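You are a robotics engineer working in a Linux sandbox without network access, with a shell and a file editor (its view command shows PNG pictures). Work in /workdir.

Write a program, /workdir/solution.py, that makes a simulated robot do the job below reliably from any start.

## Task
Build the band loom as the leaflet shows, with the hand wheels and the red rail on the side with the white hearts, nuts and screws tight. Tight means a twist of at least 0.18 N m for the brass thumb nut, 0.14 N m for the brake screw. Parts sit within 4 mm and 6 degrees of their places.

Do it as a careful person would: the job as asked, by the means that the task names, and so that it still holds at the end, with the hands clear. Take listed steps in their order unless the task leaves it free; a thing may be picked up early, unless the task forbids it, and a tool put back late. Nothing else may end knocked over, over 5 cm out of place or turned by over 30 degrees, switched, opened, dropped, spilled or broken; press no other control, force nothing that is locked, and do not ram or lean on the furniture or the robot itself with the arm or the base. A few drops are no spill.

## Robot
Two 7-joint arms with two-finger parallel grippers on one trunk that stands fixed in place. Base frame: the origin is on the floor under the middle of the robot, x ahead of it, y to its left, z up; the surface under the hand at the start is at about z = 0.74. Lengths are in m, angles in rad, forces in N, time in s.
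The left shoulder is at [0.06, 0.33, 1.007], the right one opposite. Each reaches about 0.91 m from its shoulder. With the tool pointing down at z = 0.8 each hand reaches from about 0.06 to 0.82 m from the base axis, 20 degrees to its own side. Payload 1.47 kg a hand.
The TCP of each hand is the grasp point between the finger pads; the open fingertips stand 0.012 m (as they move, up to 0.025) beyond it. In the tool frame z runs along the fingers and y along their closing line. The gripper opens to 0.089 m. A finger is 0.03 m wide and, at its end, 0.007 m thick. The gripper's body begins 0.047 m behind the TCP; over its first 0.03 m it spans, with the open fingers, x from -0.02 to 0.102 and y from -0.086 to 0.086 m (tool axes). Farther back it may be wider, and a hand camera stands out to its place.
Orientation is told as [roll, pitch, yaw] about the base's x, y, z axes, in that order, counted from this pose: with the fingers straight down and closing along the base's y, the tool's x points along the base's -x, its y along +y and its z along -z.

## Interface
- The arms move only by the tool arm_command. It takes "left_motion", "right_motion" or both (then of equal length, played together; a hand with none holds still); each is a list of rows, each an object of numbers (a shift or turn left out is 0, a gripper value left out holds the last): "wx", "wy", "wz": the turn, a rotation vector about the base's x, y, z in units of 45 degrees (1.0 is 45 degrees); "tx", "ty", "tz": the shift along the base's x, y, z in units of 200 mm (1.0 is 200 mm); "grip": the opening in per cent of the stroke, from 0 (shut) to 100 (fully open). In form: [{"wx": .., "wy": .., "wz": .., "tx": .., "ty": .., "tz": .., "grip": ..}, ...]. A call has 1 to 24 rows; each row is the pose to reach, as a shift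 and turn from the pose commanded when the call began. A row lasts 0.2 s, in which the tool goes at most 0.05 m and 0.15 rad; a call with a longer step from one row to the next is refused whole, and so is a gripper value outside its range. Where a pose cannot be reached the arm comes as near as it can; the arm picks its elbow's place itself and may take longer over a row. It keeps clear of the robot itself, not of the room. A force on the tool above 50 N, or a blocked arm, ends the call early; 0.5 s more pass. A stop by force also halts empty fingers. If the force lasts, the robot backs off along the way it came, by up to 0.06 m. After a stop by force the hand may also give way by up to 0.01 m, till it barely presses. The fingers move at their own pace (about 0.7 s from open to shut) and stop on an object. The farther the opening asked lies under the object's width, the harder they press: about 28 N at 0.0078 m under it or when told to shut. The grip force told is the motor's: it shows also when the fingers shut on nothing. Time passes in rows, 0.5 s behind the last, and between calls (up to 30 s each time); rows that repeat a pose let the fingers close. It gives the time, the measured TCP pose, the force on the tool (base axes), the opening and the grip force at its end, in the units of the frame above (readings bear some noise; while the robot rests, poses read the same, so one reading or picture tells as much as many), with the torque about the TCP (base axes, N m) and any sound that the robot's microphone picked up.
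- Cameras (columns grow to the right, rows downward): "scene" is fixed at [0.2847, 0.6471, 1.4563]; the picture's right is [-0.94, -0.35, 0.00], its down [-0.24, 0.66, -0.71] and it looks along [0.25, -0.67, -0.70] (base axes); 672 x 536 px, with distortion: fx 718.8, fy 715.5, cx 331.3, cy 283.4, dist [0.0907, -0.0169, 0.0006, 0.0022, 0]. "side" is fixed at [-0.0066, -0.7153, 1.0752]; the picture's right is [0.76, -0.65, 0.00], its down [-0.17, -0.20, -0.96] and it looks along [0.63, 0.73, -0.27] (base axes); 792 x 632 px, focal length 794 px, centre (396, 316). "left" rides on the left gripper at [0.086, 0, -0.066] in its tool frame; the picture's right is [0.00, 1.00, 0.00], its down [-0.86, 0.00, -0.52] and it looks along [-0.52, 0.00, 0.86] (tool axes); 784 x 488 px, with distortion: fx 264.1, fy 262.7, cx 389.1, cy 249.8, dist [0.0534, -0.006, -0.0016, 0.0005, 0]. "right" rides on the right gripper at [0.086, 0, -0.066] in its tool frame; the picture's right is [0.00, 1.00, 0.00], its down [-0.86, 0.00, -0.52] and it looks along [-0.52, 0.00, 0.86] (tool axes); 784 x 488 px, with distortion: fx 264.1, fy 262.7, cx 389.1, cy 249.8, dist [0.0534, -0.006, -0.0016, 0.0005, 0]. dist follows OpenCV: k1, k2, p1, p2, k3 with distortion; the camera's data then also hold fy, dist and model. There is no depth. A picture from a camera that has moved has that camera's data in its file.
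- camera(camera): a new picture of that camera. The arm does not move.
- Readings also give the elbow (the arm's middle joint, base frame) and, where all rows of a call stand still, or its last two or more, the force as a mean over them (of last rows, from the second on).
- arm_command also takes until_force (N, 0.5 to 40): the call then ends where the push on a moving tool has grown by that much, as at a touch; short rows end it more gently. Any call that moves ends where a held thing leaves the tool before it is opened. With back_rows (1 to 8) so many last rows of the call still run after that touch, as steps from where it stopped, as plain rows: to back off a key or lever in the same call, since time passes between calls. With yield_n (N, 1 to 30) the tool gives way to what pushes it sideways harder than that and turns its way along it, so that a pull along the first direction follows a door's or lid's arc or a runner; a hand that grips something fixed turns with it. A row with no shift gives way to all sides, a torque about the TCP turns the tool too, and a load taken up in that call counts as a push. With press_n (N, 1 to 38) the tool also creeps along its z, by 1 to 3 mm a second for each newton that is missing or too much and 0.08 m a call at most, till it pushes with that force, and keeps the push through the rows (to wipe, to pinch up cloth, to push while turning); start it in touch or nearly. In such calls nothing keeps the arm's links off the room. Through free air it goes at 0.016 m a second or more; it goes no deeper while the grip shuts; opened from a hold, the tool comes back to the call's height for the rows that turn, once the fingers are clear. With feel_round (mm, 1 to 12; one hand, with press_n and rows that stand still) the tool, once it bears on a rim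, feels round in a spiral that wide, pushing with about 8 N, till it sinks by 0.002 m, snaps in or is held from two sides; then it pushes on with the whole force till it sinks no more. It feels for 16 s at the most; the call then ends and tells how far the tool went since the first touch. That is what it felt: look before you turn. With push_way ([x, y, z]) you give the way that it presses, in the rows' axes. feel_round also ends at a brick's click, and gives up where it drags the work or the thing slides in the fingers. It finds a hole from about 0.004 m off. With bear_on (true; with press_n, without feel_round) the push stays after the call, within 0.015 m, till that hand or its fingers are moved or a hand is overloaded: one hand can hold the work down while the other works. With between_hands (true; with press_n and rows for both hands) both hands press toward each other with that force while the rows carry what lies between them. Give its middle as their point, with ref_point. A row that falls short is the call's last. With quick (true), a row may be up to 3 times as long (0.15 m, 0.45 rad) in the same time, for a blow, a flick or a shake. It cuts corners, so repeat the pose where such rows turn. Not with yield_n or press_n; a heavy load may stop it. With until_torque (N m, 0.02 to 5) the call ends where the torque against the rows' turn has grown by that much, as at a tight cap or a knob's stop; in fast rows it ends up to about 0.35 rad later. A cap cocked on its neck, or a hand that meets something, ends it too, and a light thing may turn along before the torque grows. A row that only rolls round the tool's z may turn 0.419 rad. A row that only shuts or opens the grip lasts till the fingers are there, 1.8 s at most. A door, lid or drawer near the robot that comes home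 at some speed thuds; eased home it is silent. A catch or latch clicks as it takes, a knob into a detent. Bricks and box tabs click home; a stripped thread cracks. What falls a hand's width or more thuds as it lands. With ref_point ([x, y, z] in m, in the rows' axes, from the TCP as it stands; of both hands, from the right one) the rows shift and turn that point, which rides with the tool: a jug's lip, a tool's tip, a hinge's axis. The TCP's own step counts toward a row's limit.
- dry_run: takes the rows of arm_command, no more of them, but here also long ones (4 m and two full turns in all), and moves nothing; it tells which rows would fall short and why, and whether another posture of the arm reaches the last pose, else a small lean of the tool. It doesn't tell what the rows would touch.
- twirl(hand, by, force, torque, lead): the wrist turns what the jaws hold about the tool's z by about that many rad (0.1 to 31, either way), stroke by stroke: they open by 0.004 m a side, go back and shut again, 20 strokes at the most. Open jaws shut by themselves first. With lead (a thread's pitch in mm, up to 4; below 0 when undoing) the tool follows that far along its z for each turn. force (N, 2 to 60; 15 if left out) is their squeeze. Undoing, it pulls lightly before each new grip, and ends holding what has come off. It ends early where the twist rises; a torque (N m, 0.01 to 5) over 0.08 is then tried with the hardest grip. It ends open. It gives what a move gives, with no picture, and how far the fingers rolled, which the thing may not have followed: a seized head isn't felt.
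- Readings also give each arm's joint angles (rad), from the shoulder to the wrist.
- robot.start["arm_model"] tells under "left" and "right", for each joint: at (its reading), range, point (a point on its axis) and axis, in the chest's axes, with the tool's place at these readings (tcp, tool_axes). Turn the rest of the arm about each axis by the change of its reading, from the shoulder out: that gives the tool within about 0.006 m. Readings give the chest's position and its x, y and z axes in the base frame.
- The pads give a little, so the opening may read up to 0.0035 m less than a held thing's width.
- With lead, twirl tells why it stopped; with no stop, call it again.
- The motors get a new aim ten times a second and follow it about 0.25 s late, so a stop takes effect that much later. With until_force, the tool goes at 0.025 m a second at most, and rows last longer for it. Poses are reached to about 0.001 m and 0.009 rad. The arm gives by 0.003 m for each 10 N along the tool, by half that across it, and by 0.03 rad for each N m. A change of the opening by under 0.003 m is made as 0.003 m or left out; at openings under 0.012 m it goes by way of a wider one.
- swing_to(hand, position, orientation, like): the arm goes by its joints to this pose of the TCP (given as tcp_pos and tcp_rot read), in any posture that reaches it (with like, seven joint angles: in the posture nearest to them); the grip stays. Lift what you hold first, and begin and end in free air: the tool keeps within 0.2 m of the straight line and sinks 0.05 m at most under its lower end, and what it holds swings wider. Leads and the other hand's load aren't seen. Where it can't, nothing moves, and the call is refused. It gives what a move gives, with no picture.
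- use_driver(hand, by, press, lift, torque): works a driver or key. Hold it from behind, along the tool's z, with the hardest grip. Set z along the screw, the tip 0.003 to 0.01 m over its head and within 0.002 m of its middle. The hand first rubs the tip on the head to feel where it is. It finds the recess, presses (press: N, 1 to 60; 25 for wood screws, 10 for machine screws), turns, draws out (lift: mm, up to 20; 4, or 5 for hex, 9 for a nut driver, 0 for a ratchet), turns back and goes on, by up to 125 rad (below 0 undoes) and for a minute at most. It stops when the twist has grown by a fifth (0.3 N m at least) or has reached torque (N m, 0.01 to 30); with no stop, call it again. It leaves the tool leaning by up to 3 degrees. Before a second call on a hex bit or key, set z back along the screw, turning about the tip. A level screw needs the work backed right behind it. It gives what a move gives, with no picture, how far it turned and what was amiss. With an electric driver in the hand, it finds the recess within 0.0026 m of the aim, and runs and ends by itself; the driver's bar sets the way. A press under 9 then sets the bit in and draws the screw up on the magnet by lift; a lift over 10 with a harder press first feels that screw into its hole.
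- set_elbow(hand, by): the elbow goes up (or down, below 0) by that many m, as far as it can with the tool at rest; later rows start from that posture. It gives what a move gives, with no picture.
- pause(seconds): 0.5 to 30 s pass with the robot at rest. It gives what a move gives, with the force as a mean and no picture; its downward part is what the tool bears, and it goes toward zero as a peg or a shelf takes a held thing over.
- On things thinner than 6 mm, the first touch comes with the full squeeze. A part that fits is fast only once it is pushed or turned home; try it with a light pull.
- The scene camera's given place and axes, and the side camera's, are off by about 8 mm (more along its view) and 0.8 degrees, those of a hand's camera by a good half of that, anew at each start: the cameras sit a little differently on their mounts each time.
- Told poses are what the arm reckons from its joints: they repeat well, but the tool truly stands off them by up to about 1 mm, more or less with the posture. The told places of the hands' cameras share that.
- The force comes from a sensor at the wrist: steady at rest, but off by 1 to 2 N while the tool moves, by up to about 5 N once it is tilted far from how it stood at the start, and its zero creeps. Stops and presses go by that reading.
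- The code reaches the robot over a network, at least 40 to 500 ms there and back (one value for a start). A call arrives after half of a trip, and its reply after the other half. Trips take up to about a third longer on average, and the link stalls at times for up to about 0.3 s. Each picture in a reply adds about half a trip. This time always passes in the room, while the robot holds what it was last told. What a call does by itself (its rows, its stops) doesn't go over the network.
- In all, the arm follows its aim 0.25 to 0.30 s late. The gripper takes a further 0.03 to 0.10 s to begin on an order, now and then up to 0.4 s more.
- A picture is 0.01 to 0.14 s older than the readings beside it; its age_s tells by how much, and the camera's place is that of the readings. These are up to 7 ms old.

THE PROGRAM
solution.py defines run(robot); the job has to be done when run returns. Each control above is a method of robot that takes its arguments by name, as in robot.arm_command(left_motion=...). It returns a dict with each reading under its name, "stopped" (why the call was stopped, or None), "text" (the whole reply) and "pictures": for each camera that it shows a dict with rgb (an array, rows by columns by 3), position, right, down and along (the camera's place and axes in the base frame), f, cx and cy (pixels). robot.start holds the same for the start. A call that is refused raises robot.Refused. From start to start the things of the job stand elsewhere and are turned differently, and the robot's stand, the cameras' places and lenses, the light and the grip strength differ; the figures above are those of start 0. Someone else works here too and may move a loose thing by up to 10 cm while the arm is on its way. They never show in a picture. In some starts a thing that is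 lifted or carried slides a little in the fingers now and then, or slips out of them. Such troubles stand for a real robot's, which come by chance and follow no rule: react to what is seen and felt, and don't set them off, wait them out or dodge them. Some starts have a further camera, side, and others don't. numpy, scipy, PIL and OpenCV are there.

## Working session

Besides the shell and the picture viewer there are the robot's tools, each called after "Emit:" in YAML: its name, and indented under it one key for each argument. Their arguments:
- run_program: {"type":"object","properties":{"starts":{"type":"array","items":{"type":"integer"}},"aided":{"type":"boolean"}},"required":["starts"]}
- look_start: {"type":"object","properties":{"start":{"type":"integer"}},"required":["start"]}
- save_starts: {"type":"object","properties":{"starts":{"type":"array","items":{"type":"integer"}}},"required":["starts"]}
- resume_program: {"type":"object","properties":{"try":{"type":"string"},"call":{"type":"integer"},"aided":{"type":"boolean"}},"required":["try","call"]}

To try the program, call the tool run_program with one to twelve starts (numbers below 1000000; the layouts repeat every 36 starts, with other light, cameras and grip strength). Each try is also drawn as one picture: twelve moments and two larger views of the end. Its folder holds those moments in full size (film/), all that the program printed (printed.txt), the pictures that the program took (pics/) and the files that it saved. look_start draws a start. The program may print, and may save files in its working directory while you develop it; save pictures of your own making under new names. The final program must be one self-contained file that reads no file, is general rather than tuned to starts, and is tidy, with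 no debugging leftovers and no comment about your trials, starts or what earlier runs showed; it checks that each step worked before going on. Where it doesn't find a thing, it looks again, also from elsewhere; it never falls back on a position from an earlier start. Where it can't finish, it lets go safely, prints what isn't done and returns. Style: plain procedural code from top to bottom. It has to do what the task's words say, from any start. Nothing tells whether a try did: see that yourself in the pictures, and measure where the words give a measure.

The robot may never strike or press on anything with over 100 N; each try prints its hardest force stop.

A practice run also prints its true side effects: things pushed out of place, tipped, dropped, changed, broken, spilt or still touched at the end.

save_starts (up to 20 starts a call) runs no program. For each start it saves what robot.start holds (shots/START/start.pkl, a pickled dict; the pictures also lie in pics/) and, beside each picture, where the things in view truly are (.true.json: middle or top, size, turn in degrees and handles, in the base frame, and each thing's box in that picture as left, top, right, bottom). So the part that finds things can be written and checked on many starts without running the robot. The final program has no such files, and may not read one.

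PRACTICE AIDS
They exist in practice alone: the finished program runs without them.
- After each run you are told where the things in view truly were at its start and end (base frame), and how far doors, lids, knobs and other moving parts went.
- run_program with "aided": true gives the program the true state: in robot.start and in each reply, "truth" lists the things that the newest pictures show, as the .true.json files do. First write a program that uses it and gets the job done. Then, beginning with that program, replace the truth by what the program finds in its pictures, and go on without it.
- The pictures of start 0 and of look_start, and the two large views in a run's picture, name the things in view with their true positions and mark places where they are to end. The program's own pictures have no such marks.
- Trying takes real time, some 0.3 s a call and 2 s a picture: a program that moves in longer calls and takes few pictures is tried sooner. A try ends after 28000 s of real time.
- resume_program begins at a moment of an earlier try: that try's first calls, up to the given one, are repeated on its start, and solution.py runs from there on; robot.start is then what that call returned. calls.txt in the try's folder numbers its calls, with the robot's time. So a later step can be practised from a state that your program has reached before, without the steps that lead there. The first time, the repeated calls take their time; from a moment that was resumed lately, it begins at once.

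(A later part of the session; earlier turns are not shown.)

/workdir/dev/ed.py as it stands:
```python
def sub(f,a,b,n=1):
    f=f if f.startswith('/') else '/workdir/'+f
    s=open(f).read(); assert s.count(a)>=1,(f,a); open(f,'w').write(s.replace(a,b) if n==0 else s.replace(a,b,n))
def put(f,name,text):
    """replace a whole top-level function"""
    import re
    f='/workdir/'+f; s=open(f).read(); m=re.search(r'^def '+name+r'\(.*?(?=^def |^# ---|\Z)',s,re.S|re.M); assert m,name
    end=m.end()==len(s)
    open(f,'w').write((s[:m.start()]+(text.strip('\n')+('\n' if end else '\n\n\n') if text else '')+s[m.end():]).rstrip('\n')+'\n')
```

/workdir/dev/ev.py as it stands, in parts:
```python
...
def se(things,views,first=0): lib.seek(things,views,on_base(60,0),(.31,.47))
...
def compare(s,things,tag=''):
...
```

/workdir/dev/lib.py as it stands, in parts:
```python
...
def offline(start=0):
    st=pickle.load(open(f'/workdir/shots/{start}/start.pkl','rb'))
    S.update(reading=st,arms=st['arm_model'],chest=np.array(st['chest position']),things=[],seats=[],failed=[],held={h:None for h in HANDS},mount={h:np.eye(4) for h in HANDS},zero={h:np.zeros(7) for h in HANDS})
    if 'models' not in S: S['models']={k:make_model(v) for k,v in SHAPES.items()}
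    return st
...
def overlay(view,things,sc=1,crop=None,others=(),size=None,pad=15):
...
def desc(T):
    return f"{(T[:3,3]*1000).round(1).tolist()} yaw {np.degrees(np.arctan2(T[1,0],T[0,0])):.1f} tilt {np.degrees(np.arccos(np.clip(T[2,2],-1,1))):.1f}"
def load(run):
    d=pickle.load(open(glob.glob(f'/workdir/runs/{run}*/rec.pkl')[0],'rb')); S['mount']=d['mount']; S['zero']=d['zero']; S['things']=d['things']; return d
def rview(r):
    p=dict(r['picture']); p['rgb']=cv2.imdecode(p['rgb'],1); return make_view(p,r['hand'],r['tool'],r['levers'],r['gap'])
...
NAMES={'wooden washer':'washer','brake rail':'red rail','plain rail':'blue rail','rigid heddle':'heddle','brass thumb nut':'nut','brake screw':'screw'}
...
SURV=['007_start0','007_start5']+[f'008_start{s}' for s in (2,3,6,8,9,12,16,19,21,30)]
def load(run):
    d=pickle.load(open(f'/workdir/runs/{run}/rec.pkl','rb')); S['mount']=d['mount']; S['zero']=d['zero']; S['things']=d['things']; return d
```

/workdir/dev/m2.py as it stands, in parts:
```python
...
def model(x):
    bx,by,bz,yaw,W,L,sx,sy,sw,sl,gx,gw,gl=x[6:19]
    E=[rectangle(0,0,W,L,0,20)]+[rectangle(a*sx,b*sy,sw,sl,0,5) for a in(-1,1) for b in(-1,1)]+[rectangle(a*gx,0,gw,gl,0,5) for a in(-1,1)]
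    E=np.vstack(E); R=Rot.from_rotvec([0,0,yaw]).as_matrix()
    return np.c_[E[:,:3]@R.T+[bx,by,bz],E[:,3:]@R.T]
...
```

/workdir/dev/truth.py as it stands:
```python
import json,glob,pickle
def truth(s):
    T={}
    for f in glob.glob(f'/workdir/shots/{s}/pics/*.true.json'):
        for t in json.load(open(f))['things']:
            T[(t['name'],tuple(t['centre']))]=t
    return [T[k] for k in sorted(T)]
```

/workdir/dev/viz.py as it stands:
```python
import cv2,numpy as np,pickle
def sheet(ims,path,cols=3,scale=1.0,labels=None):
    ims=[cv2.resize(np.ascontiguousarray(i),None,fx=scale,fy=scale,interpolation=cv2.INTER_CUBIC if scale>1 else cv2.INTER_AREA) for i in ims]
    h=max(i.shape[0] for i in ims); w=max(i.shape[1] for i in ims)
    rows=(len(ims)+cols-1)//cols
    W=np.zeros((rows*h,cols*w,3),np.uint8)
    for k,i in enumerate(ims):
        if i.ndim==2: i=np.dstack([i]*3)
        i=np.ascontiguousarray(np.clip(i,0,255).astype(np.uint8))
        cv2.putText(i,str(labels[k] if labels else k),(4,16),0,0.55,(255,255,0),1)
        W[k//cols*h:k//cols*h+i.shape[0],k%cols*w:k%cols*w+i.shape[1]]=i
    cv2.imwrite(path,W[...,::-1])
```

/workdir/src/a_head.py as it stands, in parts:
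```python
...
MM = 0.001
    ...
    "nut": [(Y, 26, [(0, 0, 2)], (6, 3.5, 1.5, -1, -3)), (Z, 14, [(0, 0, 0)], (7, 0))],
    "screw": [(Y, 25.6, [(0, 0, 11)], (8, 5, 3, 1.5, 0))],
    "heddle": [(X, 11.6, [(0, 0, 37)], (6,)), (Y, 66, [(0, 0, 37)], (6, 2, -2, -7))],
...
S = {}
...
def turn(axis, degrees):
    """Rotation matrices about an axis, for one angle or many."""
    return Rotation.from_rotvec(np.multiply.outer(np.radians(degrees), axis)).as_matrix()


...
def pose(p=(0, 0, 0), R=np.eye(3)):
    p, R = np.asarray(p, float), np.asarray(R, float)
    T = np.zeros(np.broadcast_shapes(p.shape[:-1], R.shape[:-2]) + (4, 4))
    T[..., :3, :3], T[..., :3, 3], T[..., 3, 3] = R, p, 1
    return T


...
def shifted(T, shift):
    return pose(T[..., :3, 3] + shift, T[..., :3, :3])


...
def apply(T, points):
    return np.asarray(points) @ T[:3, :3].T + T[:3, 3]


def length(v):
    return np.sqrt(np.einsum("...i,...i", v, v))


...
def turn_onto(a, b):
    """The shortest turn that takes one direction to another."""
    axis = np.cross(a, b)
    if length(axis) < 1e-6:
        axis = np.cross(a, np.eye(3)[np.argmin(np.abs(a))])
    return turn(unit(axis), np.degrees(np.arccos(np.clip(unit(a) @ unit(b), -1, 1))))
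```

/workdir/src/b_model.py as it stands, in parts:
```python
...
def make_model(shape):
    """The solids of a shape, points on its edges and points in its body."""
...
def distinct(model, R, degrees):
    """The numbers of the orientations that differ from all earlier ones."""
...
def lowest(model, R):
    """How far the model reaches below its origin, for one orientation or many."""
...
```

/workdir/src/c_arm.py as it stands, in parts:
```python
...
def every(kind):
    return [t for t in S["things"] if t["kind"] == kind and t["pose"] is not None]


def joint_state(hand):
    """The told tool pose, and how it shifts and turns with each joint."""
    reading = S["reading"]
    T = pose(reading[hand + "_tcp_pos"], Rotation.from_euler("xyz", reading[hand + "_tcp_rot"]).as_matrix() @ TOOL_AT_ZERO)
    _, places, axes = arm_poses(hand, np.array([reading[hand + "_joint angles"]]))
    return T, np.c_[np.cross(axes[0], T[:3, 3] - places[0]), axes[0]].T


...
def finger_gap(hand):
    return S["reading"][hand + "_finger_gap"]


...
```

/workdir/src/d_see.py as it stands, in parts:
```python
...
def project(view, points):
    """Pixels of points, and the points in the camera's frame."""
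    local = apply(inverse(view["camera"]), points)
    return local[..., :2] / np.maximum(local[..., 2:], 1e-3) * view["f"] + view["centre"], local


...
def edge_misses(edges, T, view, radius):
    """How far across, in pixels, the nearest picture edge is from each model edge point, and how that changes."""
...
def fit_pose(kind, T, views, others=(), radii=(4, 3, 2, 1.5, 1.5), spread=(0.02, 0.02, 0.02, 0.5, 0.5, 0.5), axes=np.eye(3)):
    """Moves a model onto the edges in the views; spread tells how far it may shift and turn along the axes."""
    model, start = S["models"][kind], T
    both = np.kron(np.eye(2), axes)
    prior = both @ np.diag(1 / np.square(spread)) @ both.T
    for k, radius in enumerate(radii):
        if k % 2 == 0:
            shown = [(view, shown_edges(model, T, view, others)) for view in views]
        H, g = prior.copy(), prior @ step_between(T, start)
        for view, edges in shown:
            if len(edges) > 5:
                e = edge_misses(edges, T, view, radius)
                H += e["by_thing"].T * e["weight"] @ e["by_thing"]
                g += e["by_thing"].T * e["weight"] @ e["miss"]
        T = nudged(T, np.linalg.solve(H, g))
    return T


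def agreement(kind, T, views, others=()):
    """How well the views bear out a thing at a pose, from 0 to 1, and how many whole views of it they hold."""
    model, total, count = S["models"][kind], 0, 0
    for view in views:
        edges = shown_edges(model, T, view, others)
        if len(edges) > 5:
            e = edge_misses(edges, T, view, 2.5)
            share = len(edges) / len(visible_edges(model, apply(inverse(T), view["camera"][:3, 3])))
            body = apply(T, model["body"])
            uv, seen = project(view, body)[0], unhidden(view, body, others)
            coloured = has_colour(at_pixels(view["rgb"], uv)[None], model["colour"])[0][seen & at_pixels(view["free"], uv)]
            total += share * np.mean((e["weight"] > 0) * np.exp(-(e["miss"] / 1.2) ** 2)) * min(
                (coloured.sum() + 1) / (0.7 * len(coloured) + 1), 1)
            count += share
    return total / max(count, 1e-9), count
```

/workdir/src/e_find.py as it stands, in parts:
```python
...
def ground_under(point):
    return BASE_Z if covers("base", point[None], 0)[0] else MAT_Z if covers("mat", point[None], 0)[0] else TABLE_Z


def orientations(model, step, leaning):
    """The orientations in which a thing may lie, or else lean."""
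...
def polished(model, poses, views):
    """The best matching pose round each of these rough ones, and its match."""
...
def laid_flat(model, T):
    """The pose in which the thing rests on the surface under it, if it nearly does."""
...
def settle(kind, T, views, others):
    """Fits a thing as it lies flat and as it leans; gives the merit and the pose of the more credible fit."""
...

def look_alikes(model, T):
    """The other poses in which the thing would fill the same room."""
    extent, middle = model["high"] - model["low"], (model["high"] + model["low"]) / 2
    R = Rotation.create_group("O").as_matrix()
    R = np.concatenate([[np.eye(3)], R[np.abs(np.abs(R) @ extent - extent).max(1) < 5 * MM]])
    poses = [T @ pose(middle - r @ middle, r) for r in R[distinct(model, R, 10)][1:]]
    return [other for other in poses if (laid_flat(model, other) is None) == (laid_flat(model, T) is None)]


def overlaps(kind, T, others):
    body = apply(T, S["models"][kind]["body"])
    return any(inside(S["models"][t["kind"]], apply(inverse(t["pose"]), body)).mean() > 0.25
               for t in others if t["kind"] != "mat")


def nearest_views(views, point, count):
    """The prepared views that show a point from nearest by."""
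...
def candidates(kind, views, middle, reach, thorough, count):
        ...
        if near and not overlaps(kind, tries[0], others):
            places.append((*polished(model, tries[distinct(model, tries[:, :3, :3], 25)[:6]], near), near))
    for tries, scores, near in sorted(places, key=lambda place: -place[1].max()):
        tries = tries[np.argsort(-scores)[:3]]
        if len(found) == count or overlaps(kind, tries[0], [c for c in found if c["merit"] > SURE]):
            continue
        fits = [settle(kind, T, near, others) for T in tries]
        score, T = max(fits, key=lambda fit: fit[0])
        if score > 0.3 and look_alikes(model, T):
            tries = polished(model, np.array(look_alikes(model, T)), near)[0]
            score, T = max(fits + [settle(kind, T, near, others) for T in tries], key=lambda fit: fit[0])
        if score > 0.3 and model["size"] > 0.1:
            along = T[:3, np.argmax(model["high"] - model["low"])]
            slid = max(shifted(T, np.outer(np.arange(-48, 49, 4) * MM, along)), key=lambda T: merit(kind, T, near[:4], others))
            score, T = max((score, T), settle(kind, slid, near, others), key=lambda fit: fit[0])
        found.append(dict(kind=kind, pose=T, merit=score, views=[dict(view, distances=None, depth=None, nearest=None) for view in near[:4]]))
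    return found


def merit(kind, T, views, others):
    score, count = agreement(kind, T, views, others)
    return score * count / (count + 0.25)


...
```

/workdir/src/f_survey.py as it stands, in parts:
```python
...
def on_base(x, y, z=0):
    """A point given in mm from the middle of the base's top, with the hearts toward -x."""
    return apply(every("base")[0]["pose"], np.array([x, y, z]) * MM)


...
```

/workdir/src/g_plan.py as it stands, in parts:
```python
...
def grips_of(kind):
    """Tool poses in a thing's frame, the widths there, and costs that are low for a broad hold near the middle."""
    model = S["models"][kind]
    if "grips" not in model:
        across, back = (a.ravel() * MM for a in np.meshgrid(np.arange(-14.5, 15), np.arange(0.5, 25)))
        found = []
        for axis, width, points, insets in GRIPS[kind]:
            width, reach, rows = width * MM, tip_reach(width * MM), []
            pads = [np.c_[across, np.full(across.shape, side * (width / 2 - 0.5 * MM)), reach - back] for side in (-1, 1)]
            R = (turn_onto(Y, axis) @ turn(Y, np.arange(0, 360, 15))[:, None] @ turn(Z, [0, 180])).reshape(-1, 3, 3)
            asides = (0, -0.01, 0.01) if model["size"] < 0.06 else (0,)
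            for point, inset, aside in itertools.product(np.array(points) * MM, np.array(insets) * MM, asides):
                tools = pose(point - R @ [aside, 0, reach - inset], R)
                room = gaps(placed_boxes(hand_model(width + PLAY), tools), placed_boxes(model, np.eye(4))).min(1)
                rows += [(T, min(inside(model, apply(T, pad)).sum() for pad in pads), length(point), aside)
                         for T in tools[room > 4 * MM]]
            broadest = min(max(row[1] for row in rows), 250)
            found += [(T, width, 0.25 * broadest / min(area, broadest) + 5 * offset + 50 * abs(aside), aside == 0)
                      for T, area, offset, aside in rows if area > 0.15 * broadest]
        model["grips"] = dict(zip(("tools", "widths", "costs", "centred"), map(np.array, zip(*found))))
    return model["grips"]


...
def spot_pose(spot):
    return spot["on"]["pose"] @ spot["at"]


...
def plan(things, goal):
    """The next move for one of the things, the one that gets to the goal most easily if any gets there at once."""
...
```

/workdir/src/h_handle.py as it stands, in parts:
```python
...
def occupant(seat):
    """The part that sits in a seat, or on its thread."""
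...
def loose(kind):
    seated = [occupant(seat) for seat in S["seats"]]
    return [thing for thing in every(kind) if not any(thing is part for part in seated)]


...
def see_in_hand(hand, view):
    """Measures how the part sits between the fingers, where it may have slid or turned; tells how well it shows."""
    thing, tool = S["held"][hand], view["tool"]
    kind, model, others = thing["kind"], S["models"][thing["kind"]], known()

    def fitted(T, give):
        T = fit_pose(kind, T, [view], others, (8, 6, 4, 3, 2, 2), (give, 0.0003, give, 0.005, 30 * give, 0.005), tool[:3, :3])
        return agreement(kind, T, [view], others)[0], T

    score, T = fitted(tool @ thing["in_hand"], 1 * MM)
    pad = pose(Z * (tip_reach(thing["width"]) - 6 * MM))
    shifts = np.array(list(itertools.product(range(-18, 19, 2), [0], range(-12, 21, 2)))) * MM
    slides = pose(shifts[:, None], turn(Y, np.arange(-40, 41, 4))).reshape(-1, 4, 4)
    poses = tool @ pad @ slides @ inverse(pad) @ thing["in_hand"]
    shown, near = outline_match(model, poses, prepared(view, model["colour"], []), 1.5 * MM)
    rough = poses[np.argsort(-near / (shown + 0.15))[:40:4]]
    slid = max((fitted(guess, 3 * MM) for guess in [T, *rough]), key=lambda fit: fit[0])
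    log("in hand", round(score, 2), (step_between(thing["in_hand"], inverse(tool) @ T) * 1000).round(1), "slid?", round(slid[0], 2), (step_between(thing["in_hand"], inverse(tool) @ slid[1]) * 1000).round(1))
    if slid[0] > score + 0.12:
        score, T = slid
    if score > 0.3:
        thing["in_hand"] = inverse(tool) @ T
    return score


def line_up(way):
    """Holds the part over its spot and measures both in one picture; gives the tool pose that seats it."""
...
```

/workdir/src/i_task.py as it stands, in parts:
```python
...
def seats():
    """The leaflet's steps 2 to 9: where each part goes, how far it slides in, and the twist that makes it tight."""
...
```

```bash
cd /workdir/dev; cat > rec.py <<'E'
"""dev: logging and recording around the src modules"""
import lib,pickle,time,traceback,numpy as np,cv2,resource
from lib import S,desc
T0=time.time(); NP=[0]; TRUTH=[None]
def log(*a):
    with open('log.txt','a') as f: print(f"[{time.time()-T0:4.0f} {S['reading']['time'] if 'reading' in S else 0:4.0f}]",*a,file=f)
lib.log=log
_cmd=lib.command; NC=[0]
def command(control,**k):
    try: r=_cmd(control,**k)
    except Exception as e: log('REFUSED',control,str(e)[:300]); raise
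    NC[0]+=1
    if control=='camera':
        h=k['camera']; p=dict(r['pictures'][h]); p['rgb']=cv2.imencode('.png',p['rgb'])[1]; TRUTH[0]=r.get('truth')
        with open('rec.bin','ab') as f: pickle.dump(dict(picture=p,hand=h,tool=lib.joint_state(h)[0],levers=lib.joint_state(h)[1],gap=lib.finger_gap(h),truth=r.get('truth'),call=NC[0],mount=dict(S['mount']),zero=dict(S['zero']),things=[dict(kind=t['kind'],pose=t['pose']) for t in S['things']],held=S['held'][h] and dict(kind=S['held'][h]['kind'],in_hand=S['held'][h]['in_hand'],width=S['held'][h]['width'])),f)
        log(f'#{NC[0]} picture {NP[0]}',h); NP[0]+=1
    else:
        h=k.get('hand') or ('left' if 'left_motion' in k else 'right')
        o={a:b for a,b in k.items() if a not in('hand','left_motion','right_motion','position','orientation','like','push_way')}
        log(f"#{NC[0]} {control[:5]} {h[0]} n={len(k.get(h+'_motion',[]))} {o or ''} p={np.round(np.array(r[h+'_tcp_pos'])*1000,1).tolist()} r={np.round(np.degrees(r[h+'_tcp_rot'])).astype(int).tolist()} F={r[h+'_contact_force']} gap={r[h+'_finger_gap']*1000:.1f} q357={np.round(r[h+'_joint angles'],1)[[2,4,6]].tolist()} {(r['stopped'] or '').replace('the force on the tool changed by as much as was asked; the commanded pose now lies on the row','touch').split(chr(39)+'s line')[0]}")
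        extra=[l for l in r['text'].split('\n') if l and not l.startswith(('left_','right_','chest','time','left joints','right joints','stopped','truth'))]
        if extra: log('    ',extra)
    return r
lib.command=command
lib.desc=desc
def checkpoint(tag=''):
    pickle.dump({k:v for k,v in S.items() if k not in('robot','models')},open(f'state{NC[0]}.pkl','wb')); log(f'=== checkpoint {NC[0]} {tag} {resource.getrusage(0).ru_maxrss>>10}MB cpu {time.process_time():.0f}')
    if NC[0] and not S.get('listed'):
        S['listed']=1
        for t in S['things']: log('  have',t['kind'],desc(t['pose']),round(t.get('merit',0),2))
lib.checkpoint=checkpoint
def restore(robot,path):
    S.update(pickle.load(open(path,'rb'))); S['robot']=robot; S['reading']=robot.start
    S['models']={k:lib.make_model(v) for k,v in lib.SHAPES.items()}; NC[0]=int(path.split('state')[-1][:-4])
def show_truth(kinds=None):
    for t in (TRUTH[0] or []):
        k=lib.NAMES.get(t['name'],t['name'])
        if kinds is None or k in kinds: log('   truth',k,t['centre'],t.get('yaw'),t.get('tilt'))
def guarded(f,*a):
    try: f(*a)
    except Exception: print(traceback.format_exc()[-900:]); log(traceback.format_exc())
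    log('END')
E
cat >> lib.py <<'E'
def records(run):
    out=[]
    with open(glob.glob(f'/workdir/runs/{run}/rec.bin')[0],'rb') as f:
        while True:
            try: out.append(pickle.load(f))
            except EOFError: return out
def at(r):
    S['mount']=r['mount']; S['zero']=r['zero']; S['things']=r['things']; return rview(r)
E
cat > ../solution.py <<'E'
import sys; sys.path.insert(0,'/workdir/dev')
import lib,rec
def run(robot): rec.guarded(lib.run,robot)
E
cp ../solution.py whole.py
cat > p1.py <<'E'
from lib import *
offline()
def tl(T): return f"{np.degrees(np.arccos(min(-T[2,2],1))):.0f}"
for run in [SURV[int(a)] for a in sys.argv[1:]]:
    d=load(run); s=int(run.split('start')[1]); S['things']=pickle.load(open(f'/workdir/runs/{run}/found.pkl','rb')); out=[]
    t00=time.time(); S['seats']=seats()
    for seat in S['seats']:
        o=seat['kind']
        for n in range(4):
            t0=time.time()
            try: w=plan(loose(seat['kind']),seat)
            except Blocked as e: o+=' BLOCKED'; break
            o+=f" {w['hand'][0]}{w['cost']:.1f}/w{w['width']*1000:.0f}{'n' if w['play']<PLAY else ''}/t{tl(w['take'])}>{tl(w['put'])}"+(f"/{time.time()-t0:.0f}s" if time.time()-t0>5 else '')
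            w['thing']['pose']=spot_pose(w['spot'])
            if w['spot'] is seat: assert occupant(seat); break
        if len(o.split())>len(seat['kind'].split())+1 or 'BLOCK' in o or w['cost']>2.5: out.append(o)
    import resource
    print(s,f'{time.time()-t00:.0f}s {resource.getrusage(0).ru_maxrss>>10}MB',' | '.join(out),flush=True)
E
export OMP_NUM_THREADS=1; (python3 p1.py 0 1 2 3 4 5 > /tmp/e1.txt 2>&1 & python3 p1.py 6 7 8 9 10 11 > /tmp/e2.txt 2>&1; wait); cat /tmp/e1.txt /tmp/e2.txt
```

```text
0 22s 156MB blue rail r3.0/w18/t0>0 | screw l4.1/w26/t24>45/7s | screw r4.3/w26/t0>24/6s l2.5/w26/t36>30
5 15s 157MB blue rail r5.6/w18/t18>0 l1.7/w18/t0>0 | screw l4.2/w26/t30>60/5s | screw BLOCKED | heddle r3.3/w12/t0>0 l1.7/w12/t0>0
2 32s 157MB notched post l4.7/w32/t0>0 l3.1/w32/t45>45 | notched post l5.1/w18/t15>15 l3.4/w18/t30>60 | screw l4.2/w26/t15>9/5s r2.5/w26/t36>30 | screw l4.4/w26n/t45>45/10s
3 31s 157MB notched post l3.6/w32/t30>30 l1.5/w32/t0>0 | notched post l4.8/w18/t0>0 l3.3/w18/t45>45 | grooved post l6.4/w36n/t0>0/6s l4.8/w36/t45>45 l1.6/w32/t0>0 | screw r6.7/w26/t30>30 l3.5/w26/t45>45/5s | screw BLOCKED
6 18s 157MB grooved post l4.9/w32/t0>0 r3.4/w32/t45>45 | nut r3.0/w26/t25>45 | screw r4.6/w26/t45>45 | screw r6.5/w26/t21>39 l2.7/w26/t21>45
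8 18s 157MB notched post r5.0/w18/t15>15 l3.2/w18/t45>45 | nut r3.3/w26/t45>45 | screw r4.3/w26/t30>60 | screw r4.4/w26/t0>24 r2.6/w26/t36>30
9 35s 157MB notched post l5.0/w18/t15>15 l3.2/w18/t45>45 | notched post l5.0/w32/t0>0 r3.6/w32/t45>45 | grooved post l5.1/w32/t0>0 r3.6/w32/t45>45 | screw l5.8/w26n/t47>45/12s | screw BLOCKED
12 33s 198MB grooved post l6.8/w36n/t14>15/6s l4.8/w36/t45>45 l1.6/w32/t0>0 | nut l3.1/w26/t8>60 | screw l3.9/w26/t45>45 | screw BLOCKED
16 13s 198MB grooved post l4.9/w36/t30>60 l1.6/w32/t0>0 | screw r3.9/w26/t45>45 | screw BLOCKED
19 34s 198MB cloth beam r2.5/w31/t15>15 | nut l6.3/w26n/t23>15/11s r3.4/w26/t30>60/7s | screw l4.3/w26/t30>60 | screw r4.4/w26/t0>24/5s l2.5/w26/t36>30
21 13s 198MB screw l2.7/w26/t11>15 | screw r4.0/w26/t30>60
30 33s 198MB notched post l5.8/w32/t0>0 r4.1/w32/t30>60 | notched post l5.6/w32/t0>0 r4.0/w32/t30>60 | screw l4.9/w26/t0>24 r2.5/w26/t36>30 | screw BLOCKED
```

```bash
cd /workdir/dev; cat > v6.py <<'E'
from lib import *
offline(); ims=[]; labs=[]
for a in sys.argv[1:]:
    run=SURV[int(a)]; d=load(run); S['things']=pickle.load(open(f'/workdir/runs/{run}/found.pkl','rb')); V=[rview(r) for r in d['rec']]
    c=on_base(-40,-310,-15)
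    near=sorted([v for v in V if v['free'][tuple(np.clip(project(v,c)[0][::-1].astype(int),0,[487,783]))]],key=lambda v:length(project(v,c)[1])+.001*length(project(v,c)[0]-[390,170]))[:2]
    for v in near:
        q=project(v,c)[0].astype(int); im=overlay(v,every('screw'),sc=2,others=S['things']); y0=max(q[1]-115,0)*2; x0=max(q[0]-150,0)*2
        ims.append(im[y0:y0+460,x0:x0+600]); labs.append(run[9:])
sheet(ims,'/workdir/pics/a.png',cols=3,labels=labs)
E
python3 v6.py 1 3 6 7 8 11
```

```text
(no output)
```

View /workdir/pics/a.png

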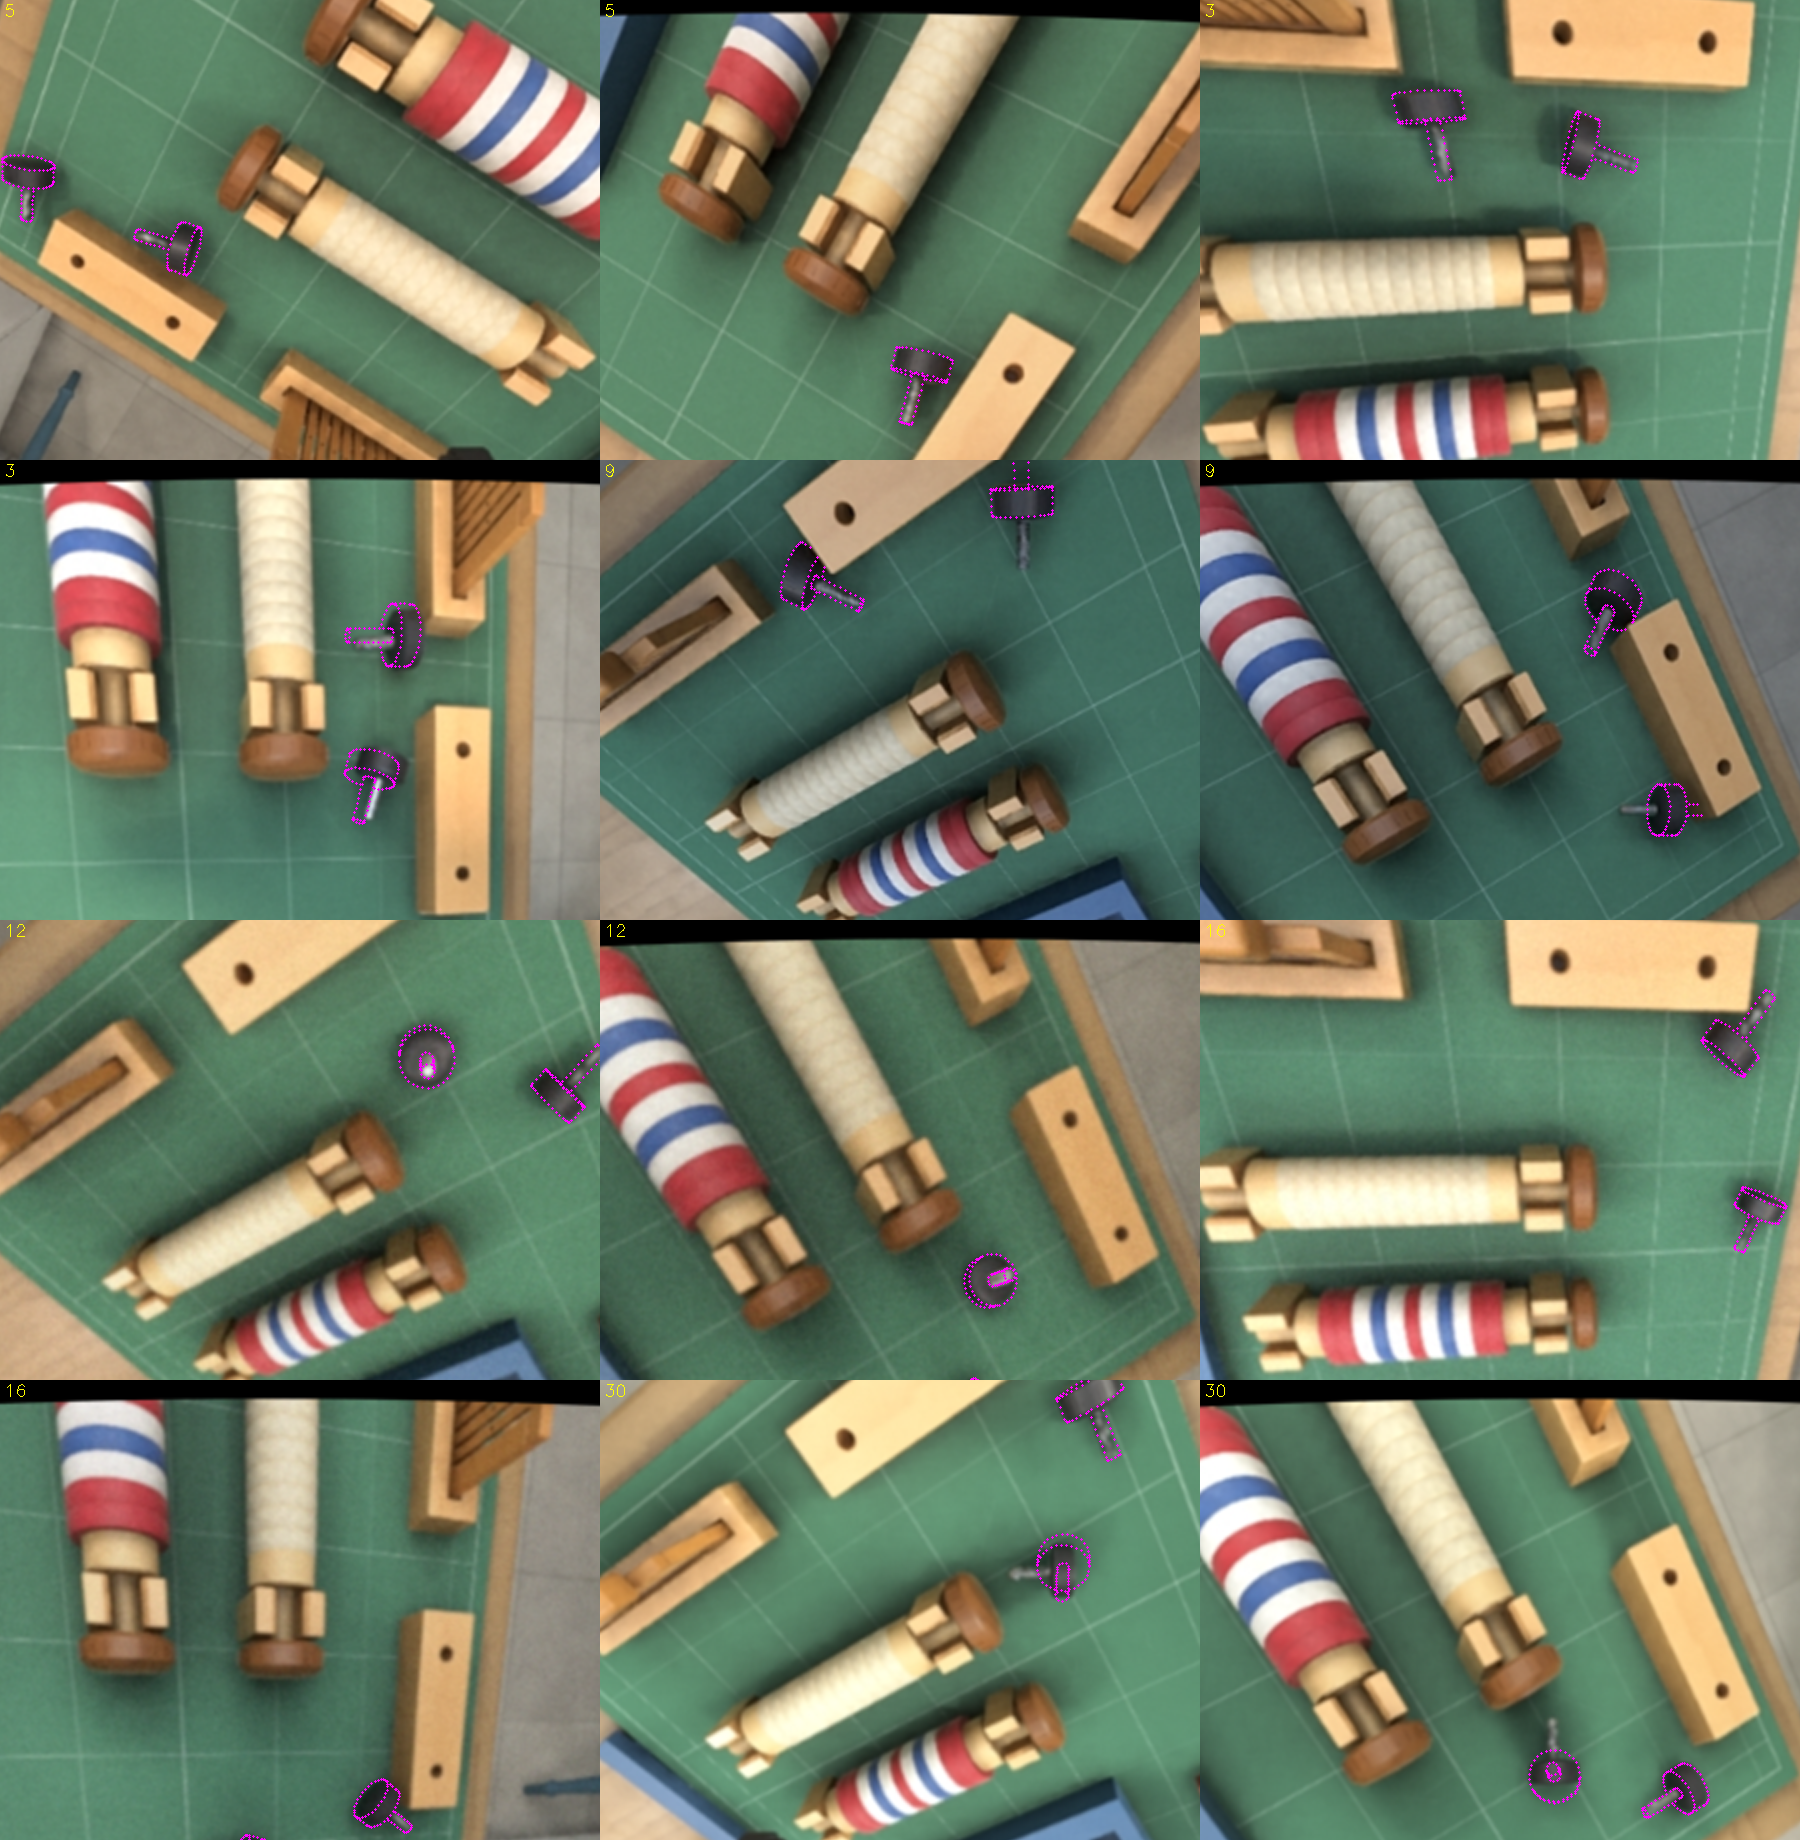

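```bash
cd /workdir/dev; python3 - <<'E'
from ed import *
sub('src/a_head.py','''    "screw": [(Y, 25.6, [(0, 0, 11)], (8, 5, 3, 1.5, 0))],''','''    "screw": [(Y, 25.6, [(0, 0, 11)], (8, 5, 3, 1.5, 0)), (Z, 9.6, [(0, 0, 10.8)], (6, 0, -5.5, -8)),
              (Y, 5.8, [(0, 0, -2), (0, 0, -8), (0, 0, -13)], (5, 2))],''')
g='src/g_plan.py'
sub(g,'''            R = (turn_onto(Y, axis) @ turn(Y, np.arange(0, 360, 15))[:, None] @ turn(Z, [0, 180])).reshape(-1, 3, 3)
            asides = (0, -0.01, 0.01) if model["size"] < 0.06 else (0,)
''','''            by_faces = model["round"] and axis[2] == 1
            R = turn_onto(Y, axis) @ turn(Y, [0] if by_faces else np.arange(0, 360, 15))[:, None] @ turn(Z, [0, 180])
            R = R.reshape(-1, 3, 3)
            asides = (0, -0.01, 0.01, -0.02, 0.02)[:5 if by_faces else 3 if model["size"] < 0.06 else 1]
''')
sub(g,'for T in tools[room > 4 * MM]]','for T in tools[room > (2 if model["round"] else 4) * MM]]')
e='src/e_find.py'
put(e,'look_alikes','''
def look_alikes(model, T):
    """Other poses in which the thing would fill much the same room: turned over or round, or slid along."""
    extent, middle = model["high"] - model["low"], (model["high"] + model["low"]) / 2
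    if model["size"] < 0.06:
        bulk, R = model["body"].mean(0), orientations(model, 0.003, False)
        poses = pose(apply(T, bulk) - R @ bulk, R)
        poses[:, 2, 3] = ground_under(T[:3, 3]) + lowest(model, R)
        return np.concatenate([poses, [T @ pose(2 * bulk[2] * Z, turn(X, 180))]])
    R = Rotation.create_group("O").as_matrix()
    R = np.concatenate([[np.eye(3)], R[np.abs(np.abs(R) @ extent - extent).max(1) < 5 * MM]])
    poses = [T @ pose(middle - r @ middle, r) for r in R[distinct(model, R, 10)]]
    poses = np.array([other for other in poses if (laid_flat(model, other) is None) == (laid_flat(model, T) is None)])
    slides = np.arange(-48, 49, 4) * MM if model["size"] > 0.1 else [0]
    return shifted(poses[:, None], np.outer(slides, T[:3, np.argmax(extent)])).reshape(-1, 4, 4)
''')
s=open('/workdir/'+e).read()
a=s.index('        if score > 0.3 and look_alikes(model, T):'); b=s.index('        found.append(dict(kind=kind,')
s=s[:a]+'''        if score > 0.3:
            tries = look_alikes(model, T)
            tries = polished(model, tries, near)[0] if len(tries) < 25 else tries
            tries = sorted(tries, key=lambda T: -merit(kind, T, near[:3], others, 4))[:3]
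            score, T = max(fits + [settle(kind, T, near, others) for T in tries], key=lambda fit: fit[0])
'''+s[b:]
open('/workdir/'+e,'w').write(s)
sub(e,'''def merit(kind, T, views, others):
    score, count = agreement(kind, T, views, others)''','''def merit(kind, T, views, others, radius=2.5):
    score, count = agreement(kind, T, views, others, radius)''')
d='src/d_see.py'
sub(d,'def agreement(kind, T, views, others=()):','def agreement(kind, T, views, others=(), radius=2.5):')
sub(d,'e = edge_misses(edges, T, view, 2.5)','e = edge_misses(edges, T, view, radius)')
sub(d,'np.exp(-(e["miss"] / 1.2) ** 2)','np.exp(-(e["miss"] / (0.48 * radius)) ** 2)')
E
cat > ev2.py <<'E'
"""ev2.py kind idx...: find only one kind again, with the others known"""
from ev import *
kind=sys.argv[1]
for run in [SURV[int(a)] for a in sys.argv[2:]]:
    d=load(run); s=int(run.split('start')[1]); V=[rview(r) for r in d['rec']]; A=pickle.load(open(f'/workdir/runs/{run}/found.pkl','rb'))
    first=[t['kind'] for t in A].index(kind); S['things']=A[:first]; th=[t for t in A if t['kind']==kind]
    for t in th: t['pose']=None
    S['things']+=th; t0=time.time(); se(th,V); compare(s,th,f'{time.time()-t0:.0f}s')
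    pickle.dump([{k:v for k,v in t.items() if k!='views'} for t in A],open(f'/workdir/runs/{run}/found.pkl','wb'))
E
cat > par.sh <<'E'
cd /workdir/dev; export OMP_NUM_THREADS=1; (python3 "$@" 0 1 2 3 4 5 > /tmp/e1.txt 2>&1 & python3 "$@" 6 7 8 9 10 11 > /tmp/e2.txt 2>&1; wait); cat /tmp/e1.txt /tmp/e2.txt
E
bash par.sh ev2.py screw; bash par.sh p1.py | sed 's/^\([0-9]* [0-9]*s\).*\(| screw.*| screw\)/\1 \2/'
```

```text
0 7s scre56 
     screw2 [333.1, -389.1, 755.9] yaw -103.9 tilt 66.0 m0.56
5 6s scre58 
     screw2 [486.0, -241.8, 760.8] yaw 108.5 tilt 90.0 m0.64
2 8s scre60 
     screw2 [236.9, -200.4, 760.6] yaw -50.5 tilt 90.0 m0.62
   closer [ 540. -319.  761.]
   closer [ 473. -314.  760.]
3 10s scre46 
     screw2 [541.6, -318.9, 754.8] yaw 94.8 tilt 86.7 m0.46 
     screw d7.0 tilt 92/90 dy0 m0.54 at [0.473, -0.313, 0.761]
   closer [ 590. -255.  761.]
   closer [ 418. -286.  761.]
6 10s scre54 
     screw2 [589.8, -255.2, 760.8] yaw 16.2 tilt 90.0 m0.54 
     screw2 [447.5, -269.3, 760.6] yaw -89.8 tilt 90.0 m0.55
8 8s scre60 
     screw2 [391.6, -402.6, 760.7] yaw -10.3 tilt 90.0 m0.60
9 8s scre56 
     screw2 [370.9, -331.2, 760.7] yaw 60.9 tilt 90.0 m0.62
12 5s scre59 
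     screw2 [337.0, -247.6, 760.8] yaw 24.9 tilt 90.0 m0.59
16 6s scre58 
     screw2 [455.6, -433.6, 760.7] yaw 53.8 tilt 90.0 m0.63
19 5s scre56 
     screw2 [581.5, -211.5, 760.3] yaw 90.0 tilt 90.0 m0.61
   closer [ 275. -249.  749.]
   closer [ 366. -337.  767.]
21 19s scre62 
     screw2 [284.1, -240.6, 760.3] yaw -41.9 tilt 90.0 m0.62 
     screw d6.4 tilt 21/8 dy0 m0.63 at [0.363, -0.335, 0.767]
   closer [ 347. -215.  761.]
30 6s scre45 
     screw2 [295.0, -258.5, 760.0] yaw 88.5 tilt 90.0 m0.58 
     screw d10.3 tilt 161/90 dy0 m0.45 at [0.346, -0.214, 0.761]
0 24s | screw l4.1/w26/t24>45/8s | screw r4.3/w26/t0>24/7s l2.5/w26/t36>30
5 17s | screw l4.2/w26/t30>60/6s | screw r5.7/w10/t15>24 l2.5/w26/t36>30 | heddle r3.3/w12/t0>0 l1.7/w12/t0>0
2 26s | screw l4.2/w26/t15>9/6s r2.5/w26/t36>30 | screw l5.4/w10/t15>28 l2.5/w26/t36>30
3 34s | screw r5.0/w6/t3>0 l3.4/w26/t45>45/7s | screw r5.5/w10/t15>28 l2.5/w26/t36>30
6 26s | screw r4.6/w26/t45>45 | screw r5.0/w6/t0>0 l3.4/w26/t45>45/7s
8 21s | screw r4.3/w26/t30>60/6s | screw r4.4/w26/t0>24/6s r2.6/w26/t36>30
9 37s | screw l6.5/w10/t30>24 l2.6/w26/t36>30 | screw r6.6/w10n/t15>24/13s l2.6/w26/t36>30
12 48s | screw l3.8/w26/t30>60/7s | screw r8.5/w6n/t30>61/20s r3.8/w26/t30>60/7s
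16 17s | screw r3.9/w26/t45>45 | screw l6.4/w10/t45>24 l2.5/w26/t36>30
19 33s | screw l4.4/w26/t15>9/6s r2.5/w26/t36>30 | screw r4.4/w26/t0>24/8s l2.5/w26/t36>30
21 16s 191MB screw l2.7/w26/t11>15 | screw r4.0/w26/t30>60/7s
30 38s | screw l4.9/w26/t0>24/7s r2.5/w26/t36>30 | screw r7.3/w6/t44>30/6s l3.6/w26/t45>45/8s
```

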